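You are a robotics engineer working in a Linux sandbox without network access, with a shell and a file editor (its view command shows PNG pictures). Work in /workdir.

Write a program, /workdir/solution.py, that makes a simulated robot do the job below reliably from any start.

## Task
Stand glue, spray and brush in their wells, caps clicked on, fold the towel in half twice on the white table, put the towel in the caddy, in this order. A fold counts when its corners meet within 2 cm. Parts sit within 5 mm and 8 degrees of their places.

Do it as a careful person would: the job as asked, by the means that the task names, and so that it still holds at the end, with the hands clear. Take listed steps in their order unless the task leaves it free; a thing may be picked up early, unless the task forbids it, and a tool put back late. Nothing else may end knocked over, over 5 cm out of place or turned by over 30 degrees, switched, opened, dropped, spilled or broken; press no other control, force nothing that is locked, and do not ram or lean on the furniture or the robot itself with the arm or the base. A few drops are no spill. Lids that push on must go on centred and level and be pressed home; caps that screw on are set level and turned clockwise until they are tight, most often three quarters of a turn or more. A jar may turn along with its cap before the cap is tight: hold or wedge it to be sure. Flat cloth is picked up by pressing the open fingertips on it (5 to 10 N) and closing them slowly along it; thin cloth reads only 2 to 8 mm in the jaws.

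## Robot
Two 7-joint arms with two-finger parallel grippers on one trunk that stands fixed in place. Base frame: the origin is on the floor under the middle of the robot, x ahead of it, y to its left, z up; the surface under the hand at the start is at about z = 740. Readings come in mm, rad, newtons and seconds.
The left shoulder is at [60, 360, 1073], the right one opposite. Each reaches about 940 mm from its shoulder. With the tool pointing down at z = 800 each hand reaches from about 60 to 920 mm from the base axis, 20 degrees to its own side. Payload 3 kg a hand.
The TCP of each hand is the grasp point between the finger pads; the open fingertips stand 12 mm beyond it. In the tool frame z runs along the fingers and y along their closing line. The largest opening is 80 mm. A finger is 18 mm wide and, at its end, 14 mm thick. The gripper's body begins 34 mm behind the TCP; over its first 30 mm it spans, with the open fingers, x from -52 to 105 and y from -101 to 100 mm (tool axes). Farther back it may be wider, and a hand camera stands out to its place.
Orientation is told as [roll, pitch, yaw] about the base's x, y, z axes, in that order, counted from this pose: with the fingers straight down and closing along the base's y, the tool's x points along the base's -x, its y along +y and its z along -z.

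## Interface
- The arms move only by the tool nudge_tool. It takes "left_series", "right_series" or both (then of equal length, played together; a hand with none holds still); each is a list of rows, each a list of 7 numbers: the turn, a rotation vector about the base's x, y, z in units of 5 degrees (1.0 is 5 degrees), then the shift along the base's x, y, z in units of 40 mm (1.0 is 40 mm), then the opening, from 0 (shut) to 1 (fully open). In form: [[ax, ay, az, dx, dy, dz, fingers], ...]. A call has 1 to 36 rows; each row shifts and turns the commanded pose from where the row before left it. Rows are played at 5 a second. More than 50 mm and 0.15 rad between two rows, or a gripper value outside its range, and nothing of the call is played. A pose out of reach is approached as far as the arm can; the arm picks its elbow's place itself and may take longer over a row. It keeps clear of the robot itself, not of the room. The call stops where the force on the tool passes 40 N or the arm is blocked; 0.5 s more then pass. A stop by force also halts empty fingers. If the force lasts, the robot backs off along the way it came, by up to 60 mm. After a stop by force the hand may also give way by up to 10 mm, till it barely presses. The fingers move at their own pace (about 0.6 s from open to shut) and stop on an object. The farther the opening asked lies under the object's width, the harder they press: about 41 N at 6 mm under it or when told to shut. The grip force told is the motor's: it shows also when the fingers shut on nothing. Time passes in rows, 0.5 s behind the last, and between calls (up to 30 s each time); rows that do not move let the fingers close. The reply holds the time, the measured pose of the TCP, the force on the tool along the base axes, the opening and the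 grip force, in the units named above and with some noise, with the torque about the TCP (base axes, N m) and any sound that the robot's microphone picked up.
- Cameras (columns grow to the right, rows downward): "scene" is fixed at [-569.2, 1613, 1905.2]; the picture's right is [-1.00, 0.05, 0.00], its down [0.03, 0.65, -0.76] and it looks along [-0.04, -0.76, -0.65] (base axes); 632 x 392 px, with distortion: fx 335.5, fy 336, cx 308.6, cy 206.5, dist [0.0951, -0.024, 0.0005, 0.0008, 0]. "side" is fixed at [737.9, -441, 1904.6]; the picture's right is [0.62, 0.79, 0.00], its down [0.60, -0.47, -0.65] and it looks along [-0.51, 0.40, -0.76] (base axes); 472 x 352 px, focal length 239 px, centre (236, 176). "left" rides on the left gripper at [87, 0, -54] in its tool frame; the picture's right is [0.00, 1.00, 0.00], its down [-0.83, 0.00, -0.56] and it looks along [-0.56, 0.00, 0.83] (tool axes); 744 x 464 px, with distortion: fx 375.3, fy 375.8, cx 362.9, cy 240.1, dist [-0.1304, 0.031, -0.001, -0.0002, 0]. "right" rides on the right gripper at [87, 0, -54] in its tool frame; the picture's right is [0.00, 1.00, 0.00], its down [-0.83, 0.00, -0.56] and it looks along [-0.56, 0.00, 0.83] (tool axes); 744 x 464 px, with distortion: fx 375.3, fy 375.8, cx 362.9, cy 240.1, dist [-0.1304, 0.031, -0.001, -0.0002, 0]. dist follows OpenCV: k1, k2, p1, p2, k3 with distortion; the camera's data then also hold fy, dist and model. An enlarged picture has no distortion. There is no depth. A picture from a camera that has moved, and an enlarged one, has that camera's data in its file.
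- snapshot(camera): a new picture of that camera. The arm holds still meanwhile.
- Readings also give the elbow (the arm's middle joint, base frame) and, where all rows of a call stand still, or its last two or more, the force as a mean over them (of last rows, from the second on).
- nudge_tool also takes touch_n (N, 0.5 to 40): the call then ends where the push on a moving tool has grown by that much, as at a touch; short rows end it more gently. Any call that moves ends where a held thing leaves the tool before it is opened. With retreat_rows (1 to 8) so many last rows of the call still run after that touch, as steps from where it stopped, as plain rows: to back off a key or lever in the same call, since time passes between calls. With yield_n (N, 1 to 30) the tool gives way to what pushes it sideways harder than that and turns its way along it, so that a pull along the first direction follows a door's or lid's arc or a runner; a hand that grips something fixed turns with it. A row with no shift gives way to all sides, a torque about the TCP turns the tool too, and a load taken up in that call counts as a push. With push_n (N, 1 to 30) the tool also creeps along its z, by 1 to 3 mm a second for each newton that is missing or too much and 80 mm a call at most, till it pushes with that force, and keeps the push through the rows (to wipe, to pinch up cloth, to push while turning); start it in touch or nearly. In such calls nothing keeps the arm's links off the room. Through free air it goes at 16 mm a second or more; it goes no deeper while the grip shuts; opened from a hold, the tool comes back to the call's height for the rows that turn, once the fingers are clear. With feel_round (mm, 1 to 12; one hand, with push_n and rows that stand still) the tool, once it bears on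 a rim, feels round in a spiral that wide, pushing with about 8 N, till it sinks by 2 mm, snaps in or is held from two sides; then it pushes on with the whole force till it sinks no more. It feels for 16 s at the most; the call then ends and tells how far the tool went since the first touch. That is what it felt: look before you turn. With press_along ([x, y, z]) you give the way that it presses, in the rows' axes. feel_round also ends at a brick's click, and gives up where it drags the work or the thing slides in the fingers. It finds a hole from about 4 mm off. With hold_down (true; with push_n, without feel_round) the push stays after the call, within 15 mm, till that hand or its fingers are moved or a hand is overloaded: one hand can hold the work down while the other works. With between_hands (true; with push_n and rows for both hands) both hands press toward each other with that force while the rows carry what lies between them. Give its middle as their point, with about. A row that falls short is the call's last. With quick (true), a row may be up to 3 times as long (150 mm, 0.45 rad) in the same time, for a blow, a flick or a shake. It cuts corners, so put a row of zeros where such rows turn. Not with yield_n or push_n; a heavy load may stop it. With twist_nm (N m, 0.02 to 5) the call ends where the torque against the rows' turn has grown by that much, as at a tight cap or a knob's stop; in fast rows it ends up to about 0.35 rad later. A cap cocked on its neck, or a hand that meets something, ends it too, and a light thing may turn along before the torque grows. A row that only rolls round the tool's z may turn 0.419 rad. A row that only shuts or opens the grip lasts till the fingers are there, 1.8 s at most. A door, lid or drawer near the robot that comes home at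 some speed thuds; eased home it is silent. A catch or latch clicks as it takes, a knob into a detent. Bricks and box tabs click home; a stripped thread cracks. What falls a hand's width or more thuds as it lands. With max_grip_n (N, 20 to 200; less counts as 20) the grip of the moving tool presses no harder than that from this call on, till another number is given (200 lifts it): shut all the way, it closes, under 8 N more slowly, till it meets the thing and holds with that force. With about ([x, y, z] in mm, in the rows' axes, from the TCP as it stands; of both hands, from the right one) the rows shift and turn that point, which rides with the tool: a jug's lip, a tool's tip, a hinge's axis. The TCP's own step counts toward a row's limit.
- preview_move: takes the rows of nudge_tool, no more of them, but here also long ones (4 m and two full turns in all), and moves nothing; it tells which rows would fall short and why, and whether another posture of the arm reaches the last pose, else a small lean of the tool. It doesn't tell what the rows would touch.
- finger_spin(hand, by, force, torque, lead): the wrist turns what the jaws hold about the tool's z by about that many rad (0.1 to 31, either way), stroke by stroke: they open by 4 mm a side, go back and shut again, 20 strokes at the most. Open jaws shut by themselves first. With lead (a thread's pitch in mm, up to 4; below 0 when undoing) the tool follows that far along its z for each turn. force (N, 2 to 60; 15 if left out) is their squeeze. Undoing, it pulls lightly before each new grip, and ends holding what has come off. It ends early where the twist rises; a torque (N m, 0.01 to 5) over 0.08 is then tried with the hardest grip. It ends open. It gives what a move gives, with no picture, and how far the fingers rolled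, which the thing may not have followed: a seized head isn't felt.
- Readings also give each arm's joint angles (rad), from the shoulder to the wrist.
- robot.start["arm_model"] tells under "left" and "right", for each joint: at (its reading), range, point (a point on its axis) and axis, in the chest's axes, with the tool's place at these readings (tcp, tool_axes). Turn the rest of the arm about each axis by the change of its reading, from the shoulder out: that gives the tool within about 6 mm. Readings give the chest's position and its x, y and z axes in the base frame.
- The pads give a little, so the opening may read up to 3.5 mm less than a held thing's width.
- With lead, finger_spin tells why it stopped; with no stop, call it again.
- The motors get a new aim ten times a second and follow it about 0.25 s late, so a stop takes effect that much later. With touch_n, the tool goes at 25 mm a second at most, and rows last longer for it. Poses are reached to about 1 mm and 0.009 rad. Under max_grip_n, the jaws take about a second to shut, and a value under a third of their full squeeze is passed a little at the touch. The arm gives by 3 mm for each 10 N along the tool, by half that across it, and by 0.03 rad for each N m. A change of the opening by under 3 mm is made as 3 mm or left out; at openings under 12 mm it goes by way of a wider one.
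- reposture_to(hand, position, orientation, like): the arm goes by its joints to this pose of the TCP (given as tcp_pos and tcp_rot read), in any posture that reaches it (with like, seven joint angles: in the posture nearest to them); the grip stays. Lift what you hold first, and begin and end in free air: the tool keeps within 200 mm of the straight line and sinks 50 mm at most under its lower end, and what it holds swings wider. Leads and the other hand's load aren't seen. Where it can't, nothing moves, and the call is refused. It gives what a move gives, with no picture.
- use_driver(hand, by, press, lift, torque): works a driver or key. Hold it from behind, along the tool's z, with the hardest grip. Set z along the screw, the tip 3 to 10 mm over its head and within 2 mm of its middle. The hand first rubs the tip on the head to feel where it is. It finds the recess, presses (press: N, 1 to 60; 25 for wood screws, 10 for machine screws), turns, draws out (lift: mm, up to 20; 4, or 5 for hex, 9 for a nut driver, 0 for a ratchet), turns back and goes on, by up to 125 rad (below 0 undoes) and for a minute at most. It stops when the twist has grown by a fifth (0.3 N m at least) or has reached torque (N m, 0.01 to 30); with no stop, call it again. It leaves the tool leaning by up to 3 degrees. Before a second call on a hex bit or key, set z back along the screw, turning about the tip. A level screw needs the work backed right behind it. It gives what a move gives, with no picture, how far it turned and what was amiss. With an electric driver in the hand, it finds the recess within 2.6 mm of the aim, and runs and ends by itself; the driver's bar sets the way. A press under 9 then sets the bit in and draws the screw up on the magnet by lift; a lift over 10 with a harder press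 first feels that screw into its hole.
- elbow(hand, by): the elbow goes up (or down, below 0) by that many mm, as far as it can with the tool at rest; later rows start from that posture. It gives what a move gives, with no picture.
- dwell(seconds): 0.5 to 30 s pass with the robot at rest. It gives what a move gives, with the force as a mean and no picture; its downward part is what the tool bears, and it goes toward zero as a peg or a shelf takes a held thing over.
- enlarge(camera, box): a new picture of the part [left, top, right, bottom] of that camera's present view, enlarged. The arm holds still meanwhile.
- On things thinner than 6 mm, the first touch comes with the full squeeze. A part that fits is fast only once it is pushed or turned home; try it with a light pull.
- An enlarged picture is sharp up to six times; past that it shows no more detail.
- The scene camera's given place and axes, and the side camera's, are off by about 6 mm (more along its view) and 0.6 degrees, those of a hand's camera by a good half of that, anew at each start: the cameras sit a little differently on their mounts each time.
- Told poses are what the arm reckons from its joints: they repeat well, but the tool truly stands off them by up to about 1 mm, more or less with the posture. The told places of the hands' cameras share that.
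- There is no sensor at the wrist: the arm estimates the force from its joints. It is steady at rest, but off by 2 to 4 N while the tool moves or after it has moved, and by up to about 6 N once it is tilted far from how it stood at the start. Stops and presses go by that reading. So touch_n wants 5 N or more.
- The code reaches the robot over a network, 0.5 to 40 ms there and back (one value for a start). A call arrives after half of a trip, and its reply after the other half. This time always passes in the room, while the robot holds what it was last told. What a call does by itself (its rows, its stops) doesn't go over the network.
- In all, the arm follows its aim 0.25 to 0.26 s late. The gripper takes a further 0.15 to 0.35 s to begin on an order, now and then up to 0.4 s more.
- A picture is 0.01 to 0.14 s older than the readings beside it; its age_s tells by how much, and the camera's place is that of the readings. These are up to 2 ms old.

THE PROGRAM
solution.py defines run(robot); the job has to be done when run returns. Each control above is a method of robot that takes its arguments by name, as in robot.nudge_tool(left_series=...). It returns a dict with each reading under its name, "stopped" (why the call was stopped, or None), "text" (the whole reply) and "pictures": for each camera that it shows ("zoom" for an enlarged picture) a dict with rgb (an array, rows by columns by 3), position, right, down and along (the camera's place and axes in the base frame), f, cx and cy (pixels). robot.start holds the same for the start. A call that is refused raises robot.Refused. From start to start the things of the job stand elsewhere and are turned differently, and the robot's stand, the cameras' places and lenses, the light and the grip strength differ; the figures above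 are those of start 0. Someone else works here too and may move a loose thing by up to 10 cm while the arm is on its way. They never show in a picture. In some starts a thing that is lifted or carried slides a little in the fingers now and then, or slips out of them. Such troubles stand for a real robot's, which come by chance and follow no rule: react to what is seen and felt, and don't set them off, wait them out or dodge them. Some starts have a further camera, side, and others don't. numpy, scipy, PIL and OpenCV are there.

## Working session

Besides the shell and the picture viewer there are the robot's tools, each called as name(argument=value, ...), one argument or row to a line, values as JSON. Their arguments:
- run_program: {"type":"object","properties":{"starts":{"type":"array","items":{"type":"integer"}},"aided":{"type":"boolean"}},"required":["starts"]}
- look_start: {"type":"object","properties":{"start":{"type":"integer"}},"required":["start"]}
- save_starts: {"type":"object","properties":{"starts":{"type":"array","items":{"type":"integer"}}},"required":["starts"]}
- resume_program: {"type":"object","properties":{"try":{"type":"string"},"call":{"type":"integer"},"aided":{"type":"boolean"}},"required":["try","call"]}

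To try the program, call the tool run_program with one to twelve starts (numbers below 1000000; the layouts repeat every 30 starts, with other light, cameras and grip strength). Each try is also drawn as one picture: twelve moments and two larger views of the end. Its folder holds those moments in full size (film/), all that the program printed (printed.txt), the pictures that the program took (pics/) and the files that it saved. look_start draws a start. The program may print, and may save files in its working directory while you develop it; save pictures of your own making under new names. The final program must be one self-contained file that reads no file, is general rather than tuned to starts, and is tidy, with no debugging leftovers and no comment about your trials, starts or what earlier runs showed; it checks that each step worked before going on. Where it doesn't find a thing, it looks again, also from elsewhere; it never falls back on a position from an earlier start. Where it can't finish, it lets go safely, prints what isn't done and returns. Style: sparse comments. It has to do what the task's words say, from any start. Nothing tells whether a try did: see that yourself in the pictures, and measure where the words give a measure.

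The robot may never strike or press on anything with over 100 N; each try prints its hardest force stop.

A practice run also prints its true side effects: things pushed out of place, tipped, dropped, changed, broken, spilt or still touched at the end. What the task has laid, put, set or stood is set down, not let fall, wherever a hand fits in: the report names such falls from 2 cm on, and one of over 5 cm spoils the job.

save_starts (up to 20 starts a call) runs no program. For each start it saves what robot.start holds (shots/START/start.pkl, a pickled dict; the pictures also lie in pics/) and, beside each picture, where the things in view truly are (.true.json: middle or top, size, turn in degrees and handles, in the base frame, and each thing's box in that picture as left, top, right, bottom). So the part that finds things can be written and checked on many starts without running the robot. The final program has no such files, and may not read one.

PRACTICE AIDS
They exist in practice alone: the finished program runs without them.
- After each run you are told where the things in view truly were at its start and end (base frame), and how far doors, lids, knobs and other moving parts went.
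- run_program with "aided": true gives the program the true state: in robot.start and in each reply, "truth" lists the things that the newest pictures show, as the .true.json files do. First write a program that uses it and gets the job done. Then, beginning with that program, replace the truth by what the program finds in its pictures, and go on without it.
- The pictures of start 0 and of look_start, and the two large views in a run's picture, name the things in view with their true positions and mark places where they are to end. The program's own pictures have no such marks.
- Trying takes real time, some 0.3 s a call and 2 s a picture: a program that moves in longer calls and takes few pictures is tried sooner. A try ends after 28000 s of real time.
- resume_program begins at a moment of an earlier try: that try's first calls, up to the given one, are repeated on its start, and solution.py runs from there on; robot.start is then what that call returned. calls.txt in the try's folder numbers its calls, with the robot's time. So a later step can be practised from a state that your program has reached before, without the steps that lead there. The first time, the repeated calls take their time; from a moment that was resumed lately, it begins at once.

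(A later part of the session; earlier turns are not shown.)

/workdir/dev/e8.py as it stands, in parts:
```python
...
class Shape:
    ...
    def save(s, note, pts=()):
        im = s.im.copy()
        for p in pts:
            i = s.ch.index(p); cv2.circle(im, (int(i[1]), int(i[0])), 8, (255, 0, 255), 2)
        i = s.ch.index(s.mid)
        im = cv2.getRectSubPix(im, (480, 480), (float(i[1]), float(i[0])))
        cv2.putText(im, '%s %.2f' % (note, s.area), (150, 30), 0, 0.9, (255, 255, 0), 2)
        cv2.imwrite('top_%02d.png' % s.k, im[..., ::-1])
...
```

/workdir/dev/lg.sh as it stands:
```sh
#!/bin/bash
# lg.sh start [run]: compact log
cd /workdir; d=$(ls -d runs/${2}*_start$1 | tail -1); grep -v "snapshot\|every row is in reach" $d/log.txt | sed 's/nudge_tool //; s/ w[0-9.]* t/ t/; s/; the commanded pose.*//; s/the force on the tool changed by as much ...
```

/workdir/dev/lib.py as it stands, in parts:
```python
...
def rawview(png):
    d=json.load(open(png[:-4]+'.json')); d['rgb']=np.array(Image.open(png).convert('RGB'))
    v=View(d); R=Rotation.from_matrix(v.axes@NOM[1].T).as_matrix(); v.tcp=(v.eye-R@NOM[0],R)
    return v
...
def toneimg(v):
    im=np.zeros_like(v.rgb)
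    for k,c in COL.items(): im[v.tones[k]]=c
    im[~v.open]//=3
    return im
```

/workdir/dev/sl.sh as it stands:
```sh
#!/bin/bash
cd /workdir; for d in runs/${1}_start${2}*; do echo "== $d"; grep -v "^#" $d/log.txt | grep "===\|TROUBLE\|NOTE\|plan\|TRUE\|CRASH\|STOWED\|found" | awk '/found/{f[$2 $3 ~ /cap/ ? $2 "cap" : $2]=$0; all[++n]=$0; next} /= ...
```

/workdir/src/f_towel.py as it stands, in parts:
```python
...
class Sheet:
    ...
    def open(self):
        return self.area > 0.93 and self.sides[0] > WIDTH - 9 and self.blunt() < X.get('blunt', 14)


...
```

run_program(
  starts=[1,3,5],
  aided=true,
)

```text
start 1: the program ran to its end; ended at 1194 s after 906 calls; force stops 0; side effects: none; picture: runs/086_start1/film.png
truly, at the start (base frame, mm): glue stick middle [380.0, 237.0, 786.0], turned 127.0 degrees; bed spray middle [453.0, 139.0, 792.0], turned 127.0 degrees; nozzle brush middle [512.0, 257.0, 752.0], turned -143.0 degrees; glue cap middle [501.0, 175.0, 757.0], turned 127.0 degrees; spray cap middle [428.0, 273.0, 760.0], turned 127.0 degrees; towel middle [453.0, -236.0, 766.0], its own corners [[401.0, -241.0, 749.0], [463.0, -329.0, 748.0], [393.0, -293.0, 767.0], [478.0, -121.0, 741.0]], 20% lying open; white table top [646.0, -233.0, 740.0], turned -90.0 degrees; caddy top [461.0, 220.0, 744.0], turned 127.0 degrees; fan carrier middle [636.0, 589.0, 764.0], turned 0.0 degrees; caddy middle [437.0, 202.0, 756.0], turned 127.0 degrees
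truly, at the end (base frame, mm): glue stick middle [388.0, 78.0, 786.0], turned 115.0 degrees; bed spray middle [346.0, 135.0, 792.0], turned 123.0 degrees; nozzle brush middle [304.0, 191.0, 795.0], turned -52.0 degrees; glue cap middle [252.0, 65.0, 753.0], turned -118.0 degrees; spray cap middle [346.0, 135.0, 830.0], turned 141.0 degrees; towel middle [453.0, -236.0, 766.0], its own corners [[401.0, -241.0, 749.0], [463.0, -329.0, 748.0], [393.0, -293.0, 767.0], [478.0, -121.0, 741.0]], 20% lying open; white table top [646.0, -233.0, 740.0], turned -90.0 degrees; caddy top [461.0, 220.0, 744.0], turned 127.0 degrees; folded teal t-shirt middle [461.0, -691.0, 771.0], turned -89.0 degrees; folded teal t-shirt middle [470.0, -687.0, 750.0], turned -91.0 degrees; caddy middle [437.0, 202.0, 756.0], turned 127.0 degrees

start 3: the program ran to its end; ended at 586 s after 621 calls; force stops 0; side effects: none; picture: runs/086_start3/film.png
truly, at the start (base frame, mm): glue stick middle [478.0, 104.0, 786.0], turned 8.0 degrees; bed spray middle [357.0, 88.0, 792.0], turned 8.0 degrees; nozzle brush middle [432.0, -21.0, 752.0], turned 98.0 degrees; spray cap middle [486.0, 45.0, 760.0], turned 8.0 degrees; towel middle [467.0, -154.0, 767.0], its own corners [[417.0, -163.0, 741.0], [473.0, -250.0, 748.0], [400.0, -206.0, 777.0], [476.0, -37.0, 745.0]], 20% lying open; white table top [646.0, -233.0, 740.0], turned -90.0 degrees; caddy top [424.0, 41.0, 744.0], turned 8.0 degrees; caddy middle [420.0, 71.0, 756.0], turned 8.0 degrees; fan carrier middle [636.0, 589.0, 764.0], turned 0.0 degrees
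truly, at the end (base frame, mm): glue stick middle [336.0, 174.0, 786.0], turned 7.0 degrees; bed spray middle [405.0, 184.0, 792.0], turned 139.0 degrees; nozzle brush middle [474.0, 193.0, 795.0], turned -158.0 degrees; glue cap middle [336.0, 174.0, 822.0], turned 7.0 degrees; spray cap middle [405.0, 184.0, 830.0], turned 159.0 degrees; towel middle [466.0, -154.0, 767.0], its own corners [[417.0, -163.0, 741.0], [473.0, -250.0, 748.0], [400.0, -206.0, 777.0], [476.0, -37.0, 745.0]], 19% lying open; white table top [646.0, -233.0, 740.0], turned -90.0 degrees; caddy top [424.0, 41.0, 744.0], turned 8.0 degrees; caddy middle [420.0, 71.0, 756.0], turned 8.0 degrees; fan carrier middle [636.0, 589.0, 764.0], turned 0.0 degrees

start 5: the program ran to its end; ended at 522 s after 520 calls; force stops 0; side effects: none; picture: runs/086_start5/film.png
truly, at the start (base frame, mm): glue stick middle [456.0, 385.0, 786.0], turned 141.0 degrees; bed spray middle [551.0, 309.0, 792.0], turned 141.0 degrees; nozzle brush middle [578.0, 438.0, 752.0], turned -129.0 degrees; glue cap middle [589.0, 356.0, 757.0], turned 141.0 degrees; spray cap middle [493.0, 432.0, 760.0], turned 141.0 degrees; towel middle [531.0, -126.0, 766.0], its own corners [[486.0, -145.0, 741.0], [560.0, -223.0, 745.0], [467.0, -179.0, 744.0], [519.0, -8.0, 741.0]], 19% lying open; white table top [696.0, -183.0, 740.0], turned -90.0 degrees; caddy top [539.0, 390.0, 744.0], turned 141.0 degrees; caddy middle [520.0, 366.0, 756.0], turned 141.0 degrees; fan carrier middle [686.0, 639.0, 764.0], turned 0.0 degrees
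truly, at the end (base frame, mm): glue stick middle [504.0, 234.0, 786.0], turned 171.0 degrees; bed spray middle [449.0, 277.0, 792.0], turned 141.0 degrees; nozzle brush middle [483.0, 413.0, 757.0], turned -176.0 degrees; glue cap middle [504.0, 234.0, 822.0], turned 149.0 degrees; spray cap middle [449.0, 277.0, 830.0], turned 73.0 degrees; towel middle [531.0, -126.0, 766.0], its own corners [[486.0, -145.0, 741.0], [560.0, -223.0, 745.0], [467.0, -179.0, 744.0], [519.0, -8.0, 741.0]], 19% lying open; white table top [696.0, -183.0, 740.0], turned -90.0 degrees; caddy top [539.0, 390.0, 744.0], turned 141.0 degrees; folded teal t-shirt middle [511.0, -641.0, 771.0], turned -89.0 degrees; folded teal t-shirt middle [520.0, -637.0, 750.0], turned -91.0 degrees; caddy middle [520.0, 366.0, 756.0], turned 141.0 degrees
```

```bash
cd /workdir; bash dev/sl.sh 086 3;  bash dev/sl.sh 086 5 | head -70; bash dev/sl.sh 086 1 | head -50
```

```text
== runs/086_start3
  found glue (([478. , 104.1, 785.8]), 0, 0)
  plan direct left [-51.   0.   0.] [-51.   0.   0.]
  found spray (([356.4,  88.5, 792. ]), 0, 0)
  plan direct left [-47.   0.   0.] [-47.   0.   0.]
NOTE dropped spray 0.76 call 56
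TROUBLE dropped
   TRUE spray [333.0, 283.0, 757.0] tilt 90 yaw 166.0 | caddy [424.0, 41.0, 744.0] 8.0
  found spray (([326. , 262.5, 756.8]), 90, -98)
  plan direct right [255. -15.   0.] [-60.  75.   0.]
NOTE felt 2.8
  found brush (([431. , -23. , 751.6]), 90, 7)
  plan direct right [187. -15.   0.] [-68.  75.  -0.]
  found glue cap (([363.9,  28.2, 757.4]), 0, 0)
  plan direct right [57.  0.  0.] [57.  0.  0.]
NOTE dropped glue cap 0.83 call 156
TROUBLE dropped
   TRUE glue cap [356.0, 101.0, 757.0] tilt 0 yaw 7.0 | caddy [424.0, 41.0, 744.0] 8.0
  found glue cap (([355.4, 101.5, 757.4]), 0, 0)
  plan indirect right [77.  0.  0.] [77.  0.  0.]
  found glue cap (([383.3,  65. , 757.4]), 0, 0)
  plan direct left [-47.   0.   0.] [-47.   0.   0.]
  found spray cap (([485.1,  44. , 760. ]), 0, 0)
  plan direct left [-27.   0.   0.] [-27.   0.   0.]
NOTE dropped spray cap 0.23 call 235
TROUBLE dropped
   TRUE spray cap [461.0, 88.0, 760.0] tilt 0 yaw 6.0 | caddy [424.0, 41.0, 744.0] 8.0
  found spray cap (([460.2,  87.7, 760. ]), 0, 0)
  plan direct right [68.  0.  0.] [53.  0.  0.]
TROUBLE there is no way to carry the spray cap
   TRUE spray cap [459.0, 91.0, 760.0] tilt 0 yaw 7.0 | caddy [424.0, 41.0, 744.0] 8.0
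  found spray cap (([458.2,  91.2, 757.4]), 10, -38)
  plan indirect right [69.  0.  0.] [ 69.   3. -10.]
  found spray cap (([461.9,  75. , 760. ]), 0, 0)
  plan direct right [67.  0.  0.] [52.  0.  0.]
TROUBLE there is no way to carry the spray cap
   TRUE spray cap [463.0, 75.0, 760.0] tilt 0 yaw 8.0 | caddy [424.0, 41.0, 744.0] 8.0
  found spray cap None
  plan direct right [67.  0.  0.] [52.  0.  0.]
NOTE slid [ 10.  12. -19.] 6
NOTE felt 3.5
  found spray cap (([460.9,  75.3, 760. ]), 0, 0)
  found spray cap None
  plan direct right [76.  0.  0.] [61.  0.  0.]
NOTE slid [  6.   9. -14.] 7
NOTE felt -8.1
  found spray cap None
  found spray cap (([358.9,  87.4, 760. ]), 0, 0)
NOTE desync right [ -2.  -5. -12.]
NOTE desync right [ 3.  5. 11.]
NOTE pressed 1 True
STOWED at call 433 585.7
== runs/086_start5
  found glue (([455.8, 386.2, 785.8]), 0, 0)
  plan direct left [-16.   0.   0.] [14.  0.  0.]
  found spray (([551.2, 309.3, 792. ]), 0, 0)
  plan direct left [-26.   0.   0.] [-26.   0.   0.]
  found brush (([577.8, 440.3, 751.6]), 90, 142)
  plan direct left [-38. -15.   0.] [67. 75.  0.]
NOTE dropped brush 0.42 call 83
TROUBLE dropped
   TRUE brush [483.0, 417.0, 758.0] tilt 86 yaw -93.0 | caddy [539.0, 390.0, 744.0] 141.0
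  found brush (([481.7, 416.3, 751.6]), 90, -178)
NOTE draw out brush
TROUBLE the fingers can't get there
   TRUE brush [483.0, 417.0, 758.0] tilt 86 yaw -93.0 | caddy [539.0, 390.0, 744.0] 141.0
  found brush (([480.4, 416.5, 751.6]), 90, -178)
  plan direct left [  2. -15.   0.] [62. 75. -0.]
TROUBLE the brush is no longer where it was seen
   TRUE brush [483.0, 417.0, 758.0] tilt 86 yaw -93.0 | caddy [539.0, 390.0, 744.0] 141.0
  found brush (([483.1, 416.7, 751.6]), 90, -178)
NOTE draw out brush
TROUBLE the fingers can't get there
   TRUE brush [483.0, 417.0, 758.0] tilt 86 yaw -93.0 | caddy [539.0, 390.0, 744.0] 141.0
  found brush (([483. , 416.6, 751.6]), 90, -178)
NOTE draw out brush
TROUBLE the fingers can't get there
   TRUE brush [483.0, 417.0, 758.0] tilt 86 yaw -93.0 | caddy [539.0, 390.0, 744.0] 141.0
  found glue cap (([589.6, 355.8, 757.4]), 0, 0)
  plan direct left [-35.   0.   0.] [-35.   0.   0.]
NOTE dropped glue cap 0.79 call 163
TROUBLE dropped
   TRUE glue cap [575.0, 346.0, 757.0] tilt 0 yaw 149.0 | caddy [539.0, 390.0, 744.0] 141.0
  found glue cap (([575.1, 345.2, 757.4]), 0, 0)
  plan direct left [-22.   0.   0.] [-22.   0.   0.]
  found spray cap (([486.7, 444.8, 760. ]), 0, 0)
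  plan direct left [36.  0.  0.] [36.  0.  0.]
NOTE dropped spray cap 0.2 call 221
TROUBLE dropped
   TRUE spray cap [597.0, 366.0, 761.0] tilt 90 yaw 31.0 | caddy [539.0, 390.0, 744.0] 141.0
  found spray cap (([597.5, 365. , 760.4]), 90, 120)
  plan direct left [-58. -15.   0.] [62. 75. -0.]
  found brush (([482. , 416.2, 751.6]), 90, -178)
  plan direct left [  2. -15.   0.] [62. 75. -0.]
TROUBLE the fingers missed the brush
   TRUE brush [483.0, 418.0, 758.0] tilt 86 yaw -92.0 | caddy [539.0, 390.0, 744.0] 141.0
  found brush (([481.8, 417.7, 751.6]), 90, -178)
  plan direct left [  2. -15.   0.] [62. 75. -0.]
TROUBLE the brush is no longer where it was seen
   TRUE brush [483.0, 418.0, 758.0] tilt 86 yaw -91.0 | caddy [539.0, 390.0, 744.0] 141.0
  found brush (([480.9, 417. , 751.6]), 90, -178)
  plan direct left [  2. -15.   0.] [62. 75. -0.]
TROUBLE the fingers missed the brush
   TRUE brush [483.0, 419.0, 760.0] tilt 84 yaw -101.0 | caddy [539.0, 390.0, 744.0] 141.0
  found brush (([480.2, 412.4, 751.6]), 90, -175)
  plan direct left [  5. -15.   0.] [65. 75. -0.]
TROUBLE the brush is no longer where it was seen
   TRUE brush [483.0, 413.0, 757.0] tilt 85 yaw -176.0 | caddy [539.0, 390.0, 744.0] 141.0
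  found brush (([480.7, 411.4, 751.6]), 90, -175)
  plan direct left [  5. -15.   0.] [65. 75. -0.]
TROUBLE the brush is no longer where it was seen
   TRUE brush [483.0, 413.0, 757.0] tilt 85 yaw -176.0 | caddy [539.0, 390.0, 744.0] 141.0
CRASH   File "solution.py", line 1807, in run |     try: main(robot) |          ~~~~^^^^^^^ |   File "solution.py", line 1844, in 
== runs/086_start1
  found glue (([379.3, 237.3, 785.8]), 0, 0)
  plan direct left [-86.   0.   0.] [-86.   0.   0.]
  found spray (([453.1, 138.1, 792. ]), 0, 0)
  plan direct left [-49.   0.   0.] [-49.   0.   0.]
NOTE dropped spray 0.47 call 56
TROUBLE dropped
   TRUE spray [392.0, 133.0, 821.0] tilt 6 yaw 138.0 | caddy [461.0, 220.0, 744.0] 127.0
  found spray (([441.4, 172.2, 760.8]), 90, 35)
  plan direct left [-142.   -2.    0.] [-157.   88.    0.]
NOTE no well
  found brush (([512. , 258.2, 751.6]), 90, 128)
  plan direct left [-53. -15.  -0.] [38. 75.  0.]
  found glue cap (([501.1, 174.1, 757.4]), 0, 0)
  plan direct left [-58.   0.   0.] [-58.   0.   0.]
NOTE dropped glue cap 0.8 call 139
TROUBLE dropped
   TRUE glue cap [524.0, 155.0, 757.0] tilt 90 yaw 23.0 | caddy [461.0, 220.0, 744.0] 127.0
  found glue cap (([524. , 153.6, 757. ]), 90, 112)
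  plan direct left [-62. -15.   0.] [-107.   75.    0.]
NOTE slid [ 1.  4. -7.] 10
NOTE felt 12.3
NOTE felt 11.4
  found glue cap (([523.8, 154.7, 757. ]), 90, 118)
  found glue cap (([253.1,  57.9, 753.4]), 0, 0)
  plan direct left [-92.   0.   0.] [-92.   0.   0.]
NOTE felt 19.7
NOTE felt 19.6
NOTE felt 19.6
  found glue cap (([256.4,  59.5, 753.4]), 0, 0)
  found glue cap (([253.8,  59.7, 753.4]), 0, 0)
  plan direct left [-92.   0.   0.] [-92.   0.   0.]
NOTE felt 20.2
NOTE felt 20.2
NOTE felt 20.0
  found glue cap (([255.7,  60.6, 753.4]), 0, 0)
  found glue cap (([253.3,  64.1, 753.4]), 0, 0)
  plan direct left [-92.   0.   0.] [-32.   0.   0.]
NOTE felt 19.7
NOTE felt 19.5
NOTE felt 19.6
  found spray cap (([426.5, 272. , 760. ]), 0, 0)
  plan direct left [-49.   0.   0.] [-49.   0.   0.]
NOTE dropped spray cap 0.25 call 428
TROUBLE dropped
   TRUE spray cap [398.0, 223.0, 760.0] tilt 0 yaw 126.0 | caddy [461.0, 220.0, 744.0] 127.0
  found spray cap (([397.5, 221.9, 760. ]), 0, 0)
  plan direct left [-117.    0.    0.] [-102.    0.    0.]
  found glue cap (([252.8,  61.1, 753.4]), 0, 0)
  plan direct left [-92.   0.   0.] [-77.   0.   0.]
```

```bash
cd /workdir; bash dev/lg.sh 3 086 | awk '/dropped spray cap/{f=1} f' | grep -v "stowed?\|caddy [0-9]" | awk '!/preview_move/ || (++n % 6 == 1)' | cut -c1-200 | sed -n 12,50p
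```

```text
#245 t334.3 | L [330.4, 560.1, 1020.6] r[0, 0, 0] F[0.5, -0.9, 0.5] w80.0 g0
  plan direct right [68.  0.  0.] [53.  0.  0.]
#246 t338.7 | R [458.3, 91.6, 818.4] r[0, 0, 68] F[0.3, 1.1, 1.0] w50.9 g0
#247 dwell t339.8 | L [330.3, 560.1, 1020.6] r[0, 0, 0] F[-0.1, -0.3, -0.1] w80.0 g0 | R [458.6, 91.3, 818.2] r[0, 0, 68] F[0.2, 1.3, 1.0] w50.9 g0
  pre spray cap [-0.   0.1  0. ] 0.87
   ERR spray cap [-0.8 -0.2  0. ] lean 0.0 true 0 
#250 t340.9 | R [458.3, 90.8, 792.8] r[0, 0, 68] F[-0.1, 0.6, 1.5] w50.9 g0
#251 t342.3 | R [460.2, 88.5, 769.7] r[0, 0, 68] F[0.6, -0.6, 0.5] w50.9 g0
#252 t343.9 | R [460.1, 88.1, 769.8] r[0, 0, 68] F[1.3, 0.8, -0.3] w32.3 g21
#253 dwell t345.0 | L [330.2, 560.2, 1020.5] r[0, 0, 0] F[0.1, 0.8, -0.3] w80.0 g0 | R [460.2, 88.1, 769.8] r[0, 0, 68] F[1.5, 0.9, -0.3] w32.3 g21
   ERR spray cap [-0.5  0.1  0. ] lean 0.7 true 0 
#255 preview_move w0.2 right hand would fall short: row 2 (row 2: joint 1 at its end (1 is at the shoulder); short by 94.0 mm and 0.227 rad; another posture of the arm reaches the last pose)
#255 preview_move w0.2 right hand would fall short: row 2, 3 (row 2: joint 1 at its end (1 is at the shoulder); short by 91.0 mm and 0.209 rad; another posture of the arm reaches the last pose)
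#256 t346.5 | R [458.6, 91.0, 798.2] r[0, 0, 68] F[0.1, -1.6, -0.2] w32.3 g21
#257 t348.6 | R [458.5, 90.7, 769.1] r[0, 0, 68] F[0.9, 1.1, 1.2] w32.3 g21 !!  1 (right hand): TOUCH
#258 t350.1 | R [458.5, 90.7, 769.1] r[0, 0, 68] F[0.8, 1.3, 0.5] w44.3 g0
#259 t352.0 | R [458.5, 90.9, 900.3] r[0, 0, 68] F[-0.1, -0.4, -0.5] w44.3 g0
TROUBLE there is no way to carry the spray cap
   TRUE spray cap [459.0, 91.0, 760.0] tilt 0 yaw 7.0 | caddy [424.0, 41.0, 744.0] 8.0
#261 t353.2 | R [458.5, 90.9, 900.2] r[0, 0, 68] F[-0.2, 0.0, -0.3] w64.2 g0
#262 t353.9 | R [458.6, 90.9, 910.2] r[0, 0, 68] F[-0.2, 1.0, -0.8] w64.2 g0
#263 t355.5 | R [401.9, -15.2, 1082.9] r[0, 0, 80] F[1.0, 1.0, -0.8] w80.0 g0
#264 dwell t356.5 | L [330.3, 560.1, 1020.4] r[0, 0, 0] F[-0.3, -0.7, -0.3] w80.0 g0 | R [401.9, -15.2, 1082.8] r[0, 0, 80] F[1.0, 1.1, -0.6] w80.0 g0
#266 t359.1 | R [507.4, 40.1, 1082.8] r[0, 0, 156] F[0.7, -0.1, -0.4] w80.0 g0
#267 dwell t360.2 | L [330.3, 560.1, 1020.4] r[0, 0, 0] F[-0.4, 0.2, -1.0] w80.0 g0 | R [507.1, 40.1, 1082.8] r[0, 0, 155] F[0.3, 0.2, -0.7] w80.0 g0
#269 t367.1 | R [449.9, 19.3, 1148.8] r[0, 28, -60] F[-0.5, 0.2, -0.4] w80.0 g0
#270 dwell t368.1 | L [330.3, 560.0, 1020.4] r[0, 0, 0] F[0.7, 0.3, -0.4] w80.0 g0 | R [449.9, 19.2, 1148.8] r[0, 28, -60] F[-0.3, -0.1, -0.4] w80.0 g0
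  find 0.39 0.16 [422.  44.   7.]
#272 t373.9 | R [441.7, -16.1, 1094.2] r[0, 0, 105] F[1.0, 0.8, 1.3] w80.0 g0
#273 dwell t374.9 | L [330.2, 560.1, 1020.4] r[0, 0, 0] F[0.2, 0.2, -0.9] w80.0 g0 | R [441.8, -16.1, 1094.2] r[0, 0, 105] F[1.1, 0.7, 1.2] w80.0 g0
#275 t377.5 | R [520.9, 83.9, 1094.0] r[0, 0, -180] F[0.7, -0.1, -0.4] w80.0 g0
#276 dwell t378.6 | L [330.4, 560.0, 1020.4] r[0, 0, 0] F[-0.6, -0.2, -0.9] w80.0 g0 | R [519.2, 84.5, 1094.5] r[0, 0, 180] F[0.0, 0.9, -0.3] w80.0 g0
  found spray cap (array([458.2,  91.2, 757.4]), 10, -38)
===  spray cap
#277 preview_move w0.2 right hand would fall short: row 6, 7 (row 6: joint 1 at its end (1 is at the shoulder); short by 97.0 mm and 0.279 rad; another posture of the arm reaches the last pose)
#277 preview_move w0.2 right hand would fall short: row 5, 6, 7 (row 5: joint 1 at its end (1 is at the shoulder); short by 43.0 mm and 0.297 rad; another posture of the arm reaches the last pose)
#277 preview_move w0.2 right hand would fall short: row 6, 7, 8 (row 6: joint 1 at its end (1 is at the shoulder); short by 40.0 mm and 0.384 rad; another posture of the arm reaches the last pose)
#277 preview_move w0.2 right hand would fall short: row 6, 7, 8 (row 6: joint 1 at its end (1 is at the shoulder); short by 41.0 mm and 0.297 rad; another posture of the arm reaches the last pose)
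  plan indirect right [69.  0.  0.] [ 69.   3. -10.]
```

```bash
cd /workdir; ls runs/086_start3/ | grep dbg | tr '\n' ' '; ls runs/086_start5/ | grep dbg | tr '\n' ' '; ls runs/086_start1/ | grep dbg | tr '\n' ' '; cat dev/mont.py
```

```text
dbg_020_pre.jpg dbg_026_held.jpg dbg_030_hover.jpg dbg_047_pre.jpg dbg_053_held.jpg dbg_077_pre.jpg dbg_083_held.jpg dbg_088_hover.jpg dbg_096_hover.jpg dbg_109_pre.jpg dbg_115_held.jpg dbg_120_hover.jpg dbg_147_pre.jpg dbg_153_held.jpg dbg_169_pre.jpg dbg_175_held.jpg dbg_199_pre.jpg dbg_205_held.jpg dbg_209_hover.jpg dbg_226_pre.jpg dbg_232_held.jpg dbg_249_pre.jpg dbg_255_held.jpg dbg_281_pre.jpg dbg_287_held.jpg dbg_301_pre.jpg dbg_307_held.jpg dbg_336_pre.jpg dbg_342_held.jpg dbg_346_hover.jpg dbg_355_hover.jpg dbg_385_pre.jpg dbg_391_held.jpg dbg_395_hover.jpg dbg_404_hover.jpg dbg_020_pre.jpg dbg_026_held.jpg dbg_030_hover.jpg dbg_047_pre.jpg dbg_053_held.jpg dbg_057_hover.jpg dbg_074_pre.jpg dbg_080_held.jpg dbg_114_pre.jpg dbg_154_pre.jpg dbg_160_held.jpg dbg_185_pre.jpg dbg_191_held.jpg dbg_195_hover.jpg dbg_212_pre.jpg dbg_218_held.jpg dbg_258_pre.jpg dbg_264_held.jpg dbg_268_hover.jpg dbg_294_pre.jpg dbg_319_pre.jpg dbg_350_pre.jpg dbg_375_pre.jpg dbg_397_pre.jpg dbg_020_pre.jpg dbg_026_held.jpg dbg_030_hover.jpg dbg_047_pre.jpg dbg_053_held.jpg dbg_075_pre.jpg dbg_081_held.jpg dbg_085_hover.jpg dbg_102_pre.jpg dbg_108_held.jpg dbg_112_hover.jpg dbg_130_pre.jpg dbg_136_held.jpg dbg_158_pre.jpg dbg_164_held.jpg dbg_168_hover.jpg dbg_177_hover.jpg dbg_183_hover.jpg dbg_191_hover.jpg dbg_212_pre.jpg dbg_218_held.jpg dbg_222_hover.jpg dbg_230_hover.jpg dbg_236_hover.jpg dbg_244_hover.jpg dbg_250_hover.jpg dbg_258_hover.jpg dbg_289_pre.jpg dbg_295_held.jpg dbg_299_hover.jpg dbg_307_hover.jpg dbg_313_hover.jpg dbg_321_hover.jpg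 dbg_327_hover.jpg dbg_335_hover.jpg dbg_357_pre.jpg dbg_363_held.jpg dbg_367_hover.jpg dbg_375_hover.jpg dbg_381_hover.jpg dbg_389_hover.jpg dbg_395_hover.jpg dbg_403_hover.jpg dbg_419_pre.jpg dbg_425_held.jpg dbg_441_pre.jpg dbg_447_held.jpg dbg_451_hover.jpg dbg_474_pre.jpg dbg_480_held.jpg dbg_484_hover.jpg dbg_492_hover.jpg dbg_498_hover.jpg dbg_506_hover.jpg dbg_512_hover.jpg dbg_520_hover.jpg dbg_551_pre.jpg dbg_557_held.jpg dbg_561_hover.jpg dbg_569_hover.jpg dbg_575_hover.jpg dbg_583_hover.jpg dbg_589_hover.jpg dbg_597_hover.jpg dbg_619_pre.jpg dbg_625_held.jpg dbg_650_pre.jpg dbg_656_held.jpg dbg_660_hover.jpg dbg_668_hover.jpg dbg_674_hover.jpg dbg_682_hover.jpg dbg_688_hover.jpg dbg_696_hover.jpg dbg_718_pre.jpg dbg_724_held.jpg dbg_728_hover.jpg dbg_736_hover.jpg dbg_742_hover.jpg dbg_750_hover.jpg dbg_756_hover.jpg dbg_764_hover.jpg import sys, glob
from PIL import Image, ImageDraw
def mont(files, out, cols=2, w=None, crop=None):
    ims=[Image.open(f).convert('RGB') for f in files]
    if crop: ims=[i.crop(crop) for i in ims]
    w=w or max(i.width for i in ims)
    ims=[i.resize((w,round(i.height*w/i.width)),Image.LANCZOS) for i in ims]
    h=max(i.height for i in ims); rows=(len(ims)+cols-1)//cols
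    W=Image.new('RGB',(w*cols,h*rows))
    for k,(i,f) in enumerate(zip(ims,files)):
        ImageDraw.Draw(i).text((3,2),f.split('/')[-1][:-4],fill=(255,255,0))
        W.paste(i,(w*(k%cols),h*(k//cols)))
    W.save(out)
if __name__=='__main__':
    mont(sys.argv[4:], '/workdir/view/'+sys.argv[1]+'.png', int(sys.argv[2]), int(sys.argv[3]) or None)
```

```bash
cd /workdir; python3 dev/mont.py a 3 600 runs/086_start3/dbg_{342_held,346_hover}.jpg runs/086_start5/dbg_{114_pre,258_pre}.jpg runs/086_start1/dbg_{158_pre,168_hover,212_pre,130_pre,222_hover}.jpg; bash dev/lg.sh 3 086 | awk '/^#33[6-9]|^#34[0-9]/{f=1} f' | head -24 | cut -c1-170
```

```text
#337 t456.5 | R [459.8, 73.6, 795.7] r[0, 0, 67] F[1.5, 0.7, 1.0] w50.9 g0
#338 t458.1 | R [462.6, 74.6, 769.9] r[0, 0, 67] F[-0.3, 1.7, 0.3] w50.9 g0
#339 t459.7 | R [462.7, 74.5, 769.8] r[0, 0, 67] F[-0.2, 1.6, 0.4] w32.1 g21
#340 dwell t460.8 | L [330.3, 560.1, 1020.4] r[0, 0, 0] F[-1.3, -0.1, -0.3] w80.0 g0 | R [462.7, 74.5, 769.8] r[0, 0, 67] F[-0.1, 1.7, 0.5] w32.1 g21
   ERR spray cap [-0.4 -0.4  0. ] lean 0.3 true 0 
#343 t463.5 | R [401.2, 183.5, 893.6] r[0, 0, 52] F[0.9, -0.4, 0.0] w32.1 g21
#344 dwell t464.5 | L [330.1, 560.2, 1020.4] r[0, 0, 0] F[-0.5, -0.5, -0.8] w80.0 g0 | R [400.7, 183.6, 893.3] r[0, 0, 52] F[0.7, -0.2, -0.3] w32.1 g21
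  gauge [  9.6  12.2 -18.8] 6.0 0.31 0.74
   ERR spray cap [-0.3 -0.3 -0.5] lean 0.6 true 0 
NOTE slid [ 10.  12. -19.] 6
   ERR spray cap [ 10.3  13.3 -19.4] lean 5.5 true 0 
  bottle [ 0.8 -1.   0. ] 0.76
#348 t466.2 | R [389.7, 166.8, 901.5] r[0, -6, 52] F[0.4, 0.8, -0.4] w32.1 g22
#349 t467.1 | R [392.3, 166.6, 893.5] r[0, -6, 52] F[0.7, 0.1, 0.9] w32.1 g21
#350 t467.8 | R [392.4, 167.0, 887.2] r[0, -6, 52] F[1.2, -0.1, 0.6] w32.1 g21
  off [ 0.2 -0.  30.3] 0.1
   ERR spray cap [ 11.4  15.  -17.7] lean 0.1 true 6 
#352 t470.2 | R [393.0, 167.8, 863.6] r[0, -6, 52] F[0.9, 0.0, 1.3] w32.1 g21 !!  9 (right hand): TOUCH
  left 6.7
#353 dwell t471.2 | L [330.3, 560.1, 1020.4] r[0, 0, 0] F[-0.5, 0.5, -0.2] w80.0 g0 | R [392.5, 166.9, 863.8] r[0, -6, 53] F[0.9, 0.2, 0.6] w32.1 g21
  gauge [-1.5 -2.   1.4] 5.1 0.78 0.77
   ERR spray cap [ 10.5  14.9 -17.1] lean 0.1 true 7 
#356 t488.6 | R [393.7, 162.1, 860.0] r[1, -7, 53] F[1.2, 1.2, 7.7] w32.1 g21 !! the right tool went since the first touch: [0.7, -5.4, -2.9]
NOTE felt 3.5
```

View /workdir/view/a.png

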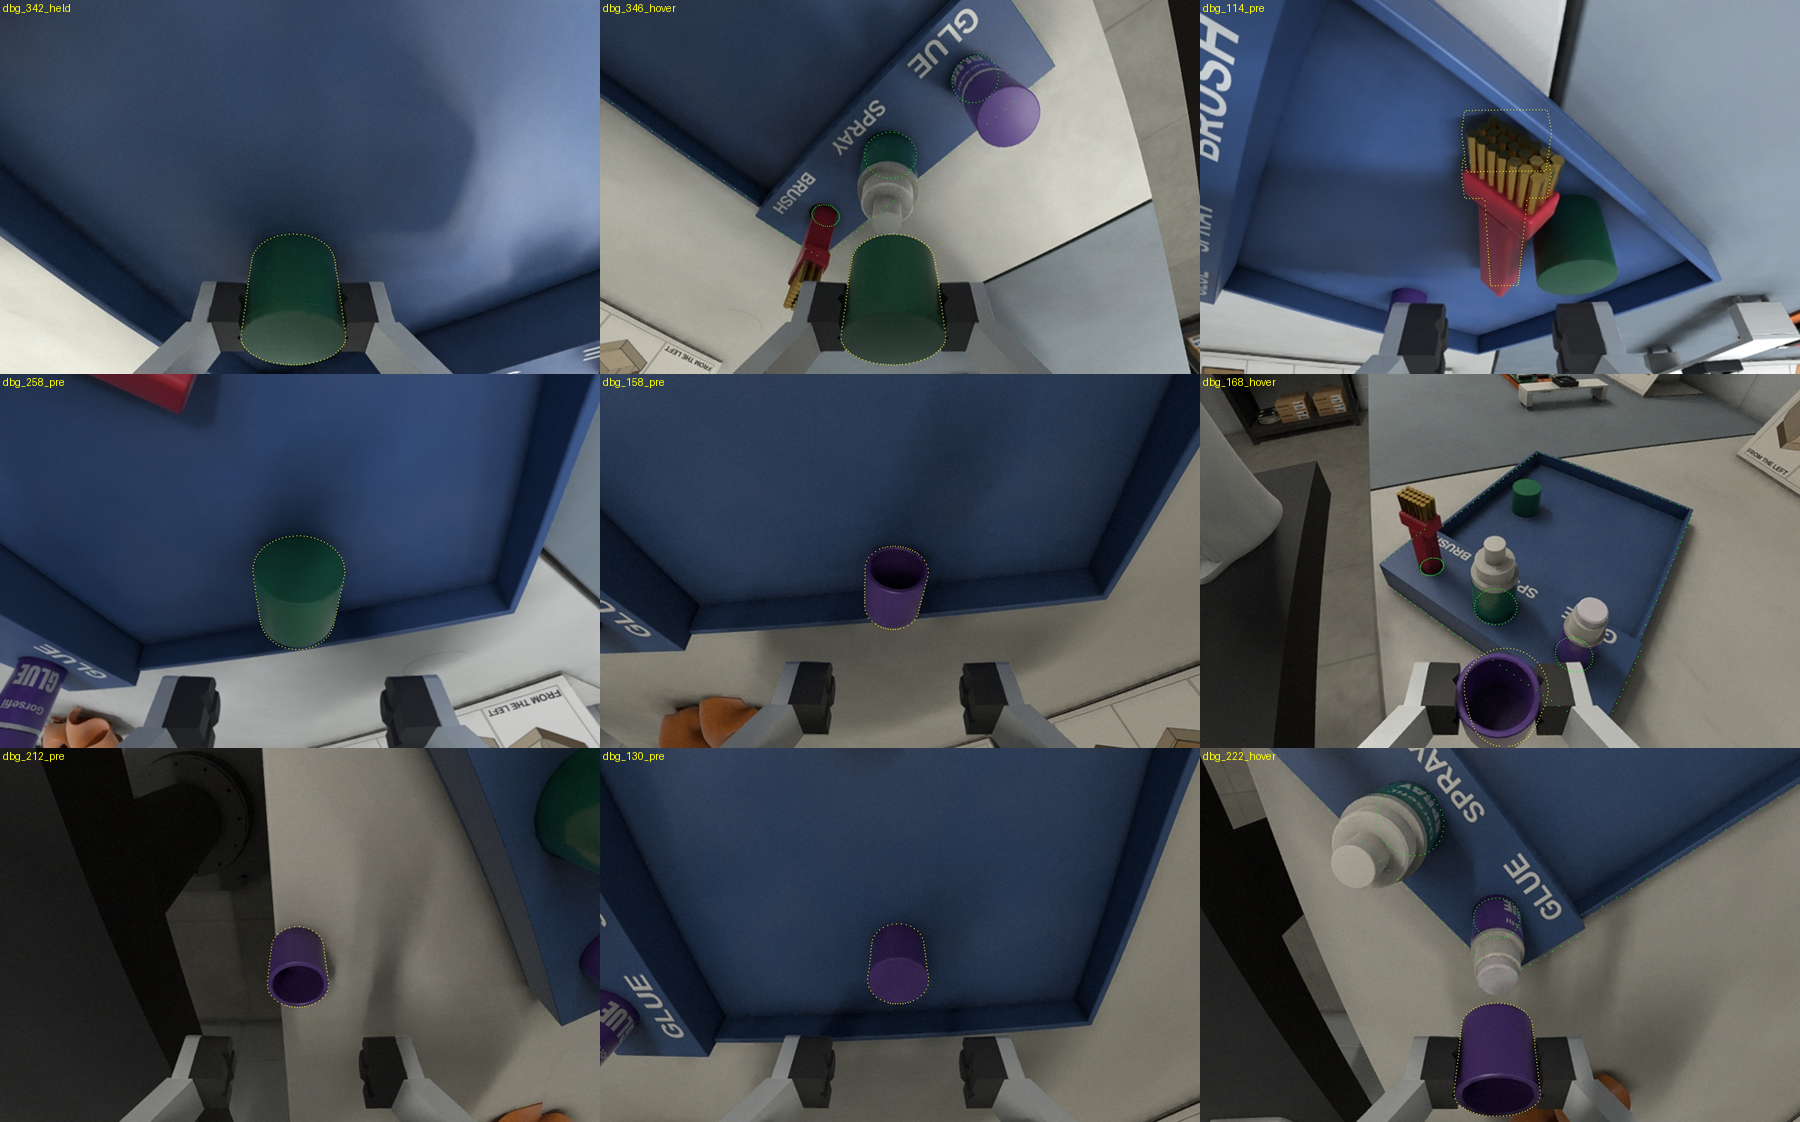

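```bash
cd /workdir; ls runs/086_start3/pics | grep -v json | tr '\n' ' ' | cut -c1-1500; grep -n "^#34[3-6]" runs/086_start3/log.txt | cut -c1-80; sed -n 1,5p runs/086_start3/calls.txt
```

```text
000_left.png 000_right.png 000_scene.png 000_side.png 003_left.png 007_right.png 013_left.png 017_left.png 022_left.png 027_left.png 028_scene.png 034_left.png 035_scene.png 039_left.png 040_scene.png 044_scene.png 052_left.png 057_left.png 062_left.png 063_scene.png 069_left.png 070_scene.png 075_side.png 082_left.png 087_left.png 092_left.png 096_left.png 108_right.png 109_scene.png 115_right.png 116_scene.png 123_right.png 124_scene.png 128_scene.png 131_right.png 132_scene.png 140_right.png 145_right.png 158_right.png 159_scene.png 164_right.png 165_scene.png 171_right.png 172_scene.png 176_scene.png 185_right.png 189_right.png 193_right.png 198_right.png 202_right.png 206_right.png 207_scene.png 212_right.png 213_scene.png 218_side.png 224_right.png 229_right.png 257_right.png 258_scene.png 263_right.png 264_scene.png 273_right.png 278_right.png 286_right.png 291_right.png 295_right.png 325_left.png 326_scene.png 331_left.png 332_scene.png 336_left.png 337_scene.png 341_scene.png 348_left.png 352_left.png 357_left.png 358_scene.png 363_left.png 364_scene.png 369_side.png 375_left.png 379_left.png 385_right.png 386_scene.png 391_right.png 392_scene.png 405_side.png 411_right.png 415_right.png 424_right.png 428_right.png 432_right.png 460_right.png 461_scene.png 466_right.png 467_scene.png 476_right.png 480_right.png 484_right.png 485_scene.png 490_right.png 491_scene.png 504_side.png 510_right.png 514_right.png 519_right.png 523_right.png 527_right.png 531_right.png 535_r
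716:#343 nudge_tool w2.4 t463.5 | R [401.2, 183.5, 893.6] r[0, 0, 52] F[0.9, -0.
717:#344 dwell w0.7 t464.5 | L [330.1, 560.2, 1020.4] r[0, 0, 0] F[-0.5, -0.5, -
718:#345 snapshot w0.8 {'camera': 'right'}
720:#346 snapshot w0.7 {'camera': 'scene'}
1 3.0 s nudge_tool
2 4.0 s dwell
3 4.0 s snapshot
4 6.0 s nudge_tool
5 7.0 s dwell
```

```bash
cd /workdir; cat > /tmp/c1.py <<'EOF'
exec(open('/workdir/dev/lib.py').read())
import re
# colour ratios inside the true cap / bottle silhouettes over many pictures
rows={}
for run in sorted(glob.glob('runs/08[456]_start*')):
    for f in glob.glob(run+'/dbg_*_h*.jpg'): pass
fs=sorted(glob.glob('runs/086_start3/pics/*_right.png'))
ims=[]
for f in fs[-16:-10]:
    v=rawview(f); ims.append(np.hstack([v.rgb,toneimg(v)])[::2,::2])
    r,g,b=v.image[340:400,340:390].reshape(-1,3).mean(0); print(f[-14:], np.round([r,g,b],2), round(g/r,2), round(g/b,2), v.rgb[340:400,340:390].reshape(-1,3).mean(0).round())
Image.fromarray(np.vstack([np.hstack(ims[k:k+2]) for k in (0,2,4)])).save('view/a.png')
EOF
python3 /tmp/c1.py
```

```text
/574_right.png [1.08 1.07 1.06] 1.0 1.01 [203. 202. 190.]
/578_right.png [1.03 1.02 1.01] 1.0 1.01 [173. 171. 159.]
/582_right.png [0.9  0.92 0.96] 1.03 0.96 [159. 162. 157.]
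/586_right.png [0.97 0.96 0.95] 0.99 1.01 [167. 165. 153.]
/590_right.png [1.05 1.05 1.01] 1.0 1.03 [193. 192. 179.]
/595_right.png [0.14 0.21 0.34] 1.52 0.62 [22. 34. 52.]
```

View /workdir/view/a.png

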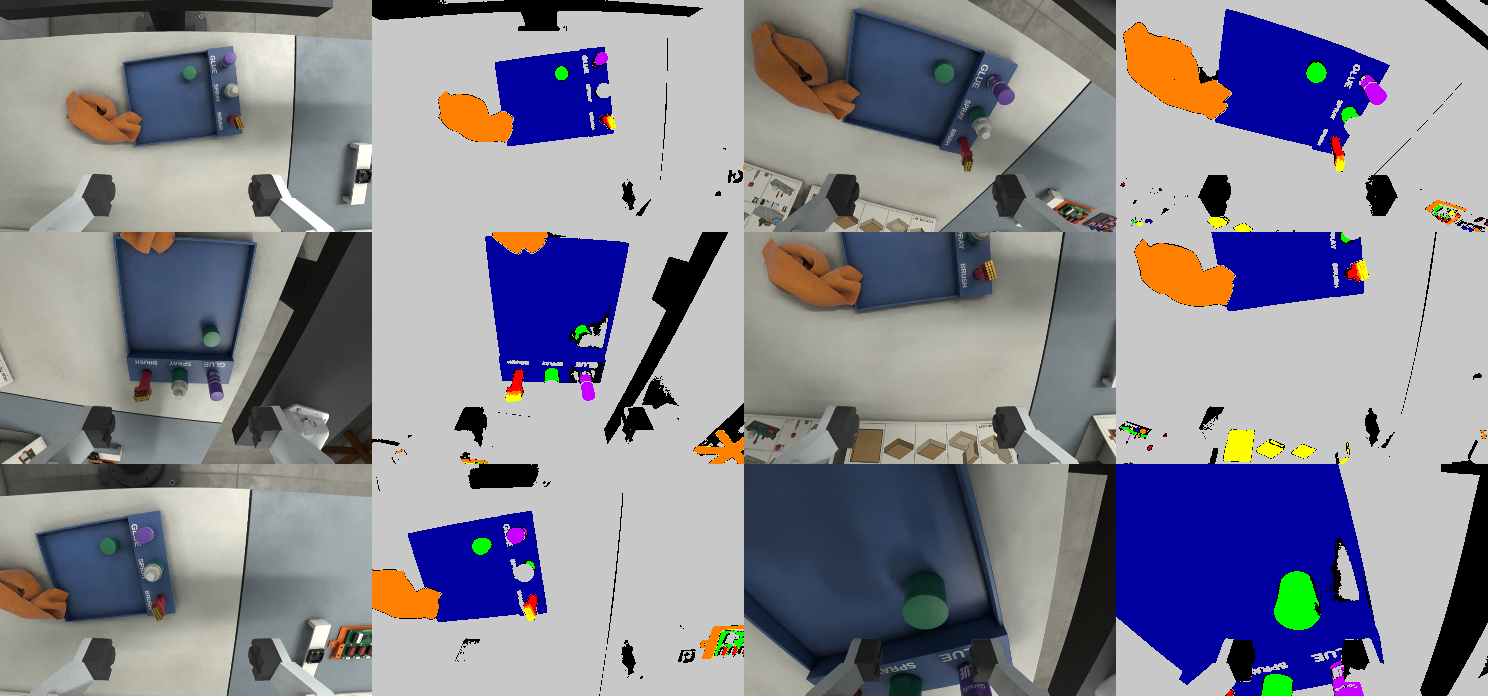

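```bash
cd /workdir; bash dev/lg.sh 1 086 | awk '/^#16[5-9]/{f=1} f' | grep -v "ERR\|dwell\|preview" | head -36 | cut -c1-170; bash dev/lg.sh 5 086 | grep -B5 "missed" | cut -c1-170
```

```text
#165 t208.2 | L [314.6, 32.1, 875.6] r[-1, 75, -108] F[-2.0, 2.0, 0.9] w24.9 g29
  gauge [ 0.9  4.5 -7.3] 9.8 0.76 0.99
NOTE slid [ 1.  4. -7.] 10
  bottle [0.2 2.  0. ] 0.92
#170 t211.5 | L [385.0, 77.1, 874.7] r[-1, 65, -108] F[-2.3, 1.2, 2.2] w24.9 g29
#171 t212.4 | L [384.0, 76.0, 866.6] r[-2, 66, -109] F[-2.4, 0.8, 2.4] w24.9 g29
#172 t213.2 | L [384.2, 75.5, 860.5] r[-1, 65, -108] F[-1.6, 3.2, 1.4] w24.9 g29
  off [ 0.2 -0.1 22.5] 0.1
#174 t214.8 | L [384.9, 75.1, 850.5] r[-1, 65, -108] F[-2.9, 2.3, 5.1] w24.9 g29 !!  5 (left hand): TOUCH
  left 12.5
  gauge [-0.8  0.6 -1.6] 0.1 0.98 1.0
#178 t233.1 | L [381.2, 77.6, 850.3] r[0, 66, -108] F[-2.1, 0.4, 7.9] w24.9 g29 !! the left tool went since the first touch: [-4.3, 2.3, 0.2]
NOTE felt 12.3
#179 t234.2 | L [379.4, 79.4, 873.6] r[-1, 65, -108] F[-3.0, 2.0, 1.0] w24.9 g29
#180 t236.0 | L [308.7, 27.0, 880.2] r[-1, 75, -108] F[-2.0, 2.4, 3.3] w24.9 g29
  gauge [-0.6  0.   0. ] 0.0 0.98 0.99
  bottle [0.6 1.6 0. ] 0.91
#184 t239.3 | L [382.5, 77.0, 872.1] r[-1, 66, -108] F[-3.0, 2.7, 0.6] w24.9 g29
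#185 t240.2 | L [384.5, 75.1, 865.1] r[-1, 65, -108] F[-3.1, 2.7, 2.3] w24.9 g29
#186 t241.0 | L [384.7, 75.4, 858.5] r[-1, 66, -108] F[-2.0, 2.3, 2.6] w24.9 g29
  off [ 0.4  0.4 20.5] 0.3
#188 t242.5 | L [384.2, 74.8, 849.7] r[-1, 66, -108] F[-2.3, 2.3, 2.1] w24.9 g29 !!  5 (left hand): TOUCH
  left 11.7
  gauge [-0.8 -1.   3.2] 0.8 0.99 0.98
#192 t260.9 | L [379.9, 77.3, 849.4] r[0, 66, -108] F[-1.5, 1.4, 8.7] w24.9 g29 !! the left tool went since the first touch: [-4.6, 2.4, 0.2]
NOTE felt 11.4
#193 t262.2 | L [380.0, 77.8, 848.9] r[0, 66, -108] F[-2.3, 2.3, 4.9] w24.9 g29 !!  4 (left hand): TOUCH
  left 10.9
#194 t263.9 | L [380.3, 78.1, 847.6] r[0, 66, -108] F[-0.2, 1.6, 5.7] w24.9 g28 !!  6 (left hand): TOUCH
  left 9.6
#195 t266.1 | L [380.5, 78.1, 848.0] r[0, 66, -108] F[-0.3, 1.8, 1.5] w37.8 g0
#196 t267.3 | L [379.6, 78.4, 899.9] r[0, 66, -108] F[-2.4, 1.7, 1.4] w37.8 g0
#197 t271.6 | L [366.8, 194.2, 1010.9] r[0, 0, 0] F[-0.5, 0.2, 0.4] w79.6 g0
#200 t275.3 | L [412.5, 253.1, 1010.9] r[0, 0, -75] F[-0.1, -2.5, 1.3] w79.6 g0
  caddy 60 101 [461.1 218.5 126.3]
  caddy 88 109 [461.2 216.8 126.5]
  pre brush [0.2 1.  0. ] 0.54
   ERR brush [-0.8  0.1 -6.4] lean 90.0 true 86 
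#295 t353.4 | L [469.6, 416.2, 786.0] r[0, -15, 2] F[0.2, 0.7, -1.3] w33.8 g0
#296 t354.9 | L [469.4, 416.2, 759.7] r[0, -15, 2] F[0.7, 0.2, -1.0] w33.8 g0
#297 t356.0 | L [469.4, 416.3, 759.8] r[0, -15, 3] F[0.9, 0.5, -2.0] w19.9 g35
TROUBLE the fingers missed the brush
--
  pre brush [0.7 1.6 0. ] 0.51
   ERR brush [-1.3  0.  -6.4] lean 90.0 true 86 
#351 t426.3 | L [468.3, 417.0, 786.9] r[0, -15, 3] F[-1.0, 0.9, -1.6] w32.8 g0
#352 t427.9 | L [468.6, 417.5, 759.4] r[0, -15, 3] F[0.1, 1.5, -1.3] w32.8 g0
#353 t429.0 | L [468.6, 417.5, 759.4] r[0, -15, 3] F[-0.1, 1.7, -1.2] w18.9 g35
TROUBLE the fingers missed the brush
```

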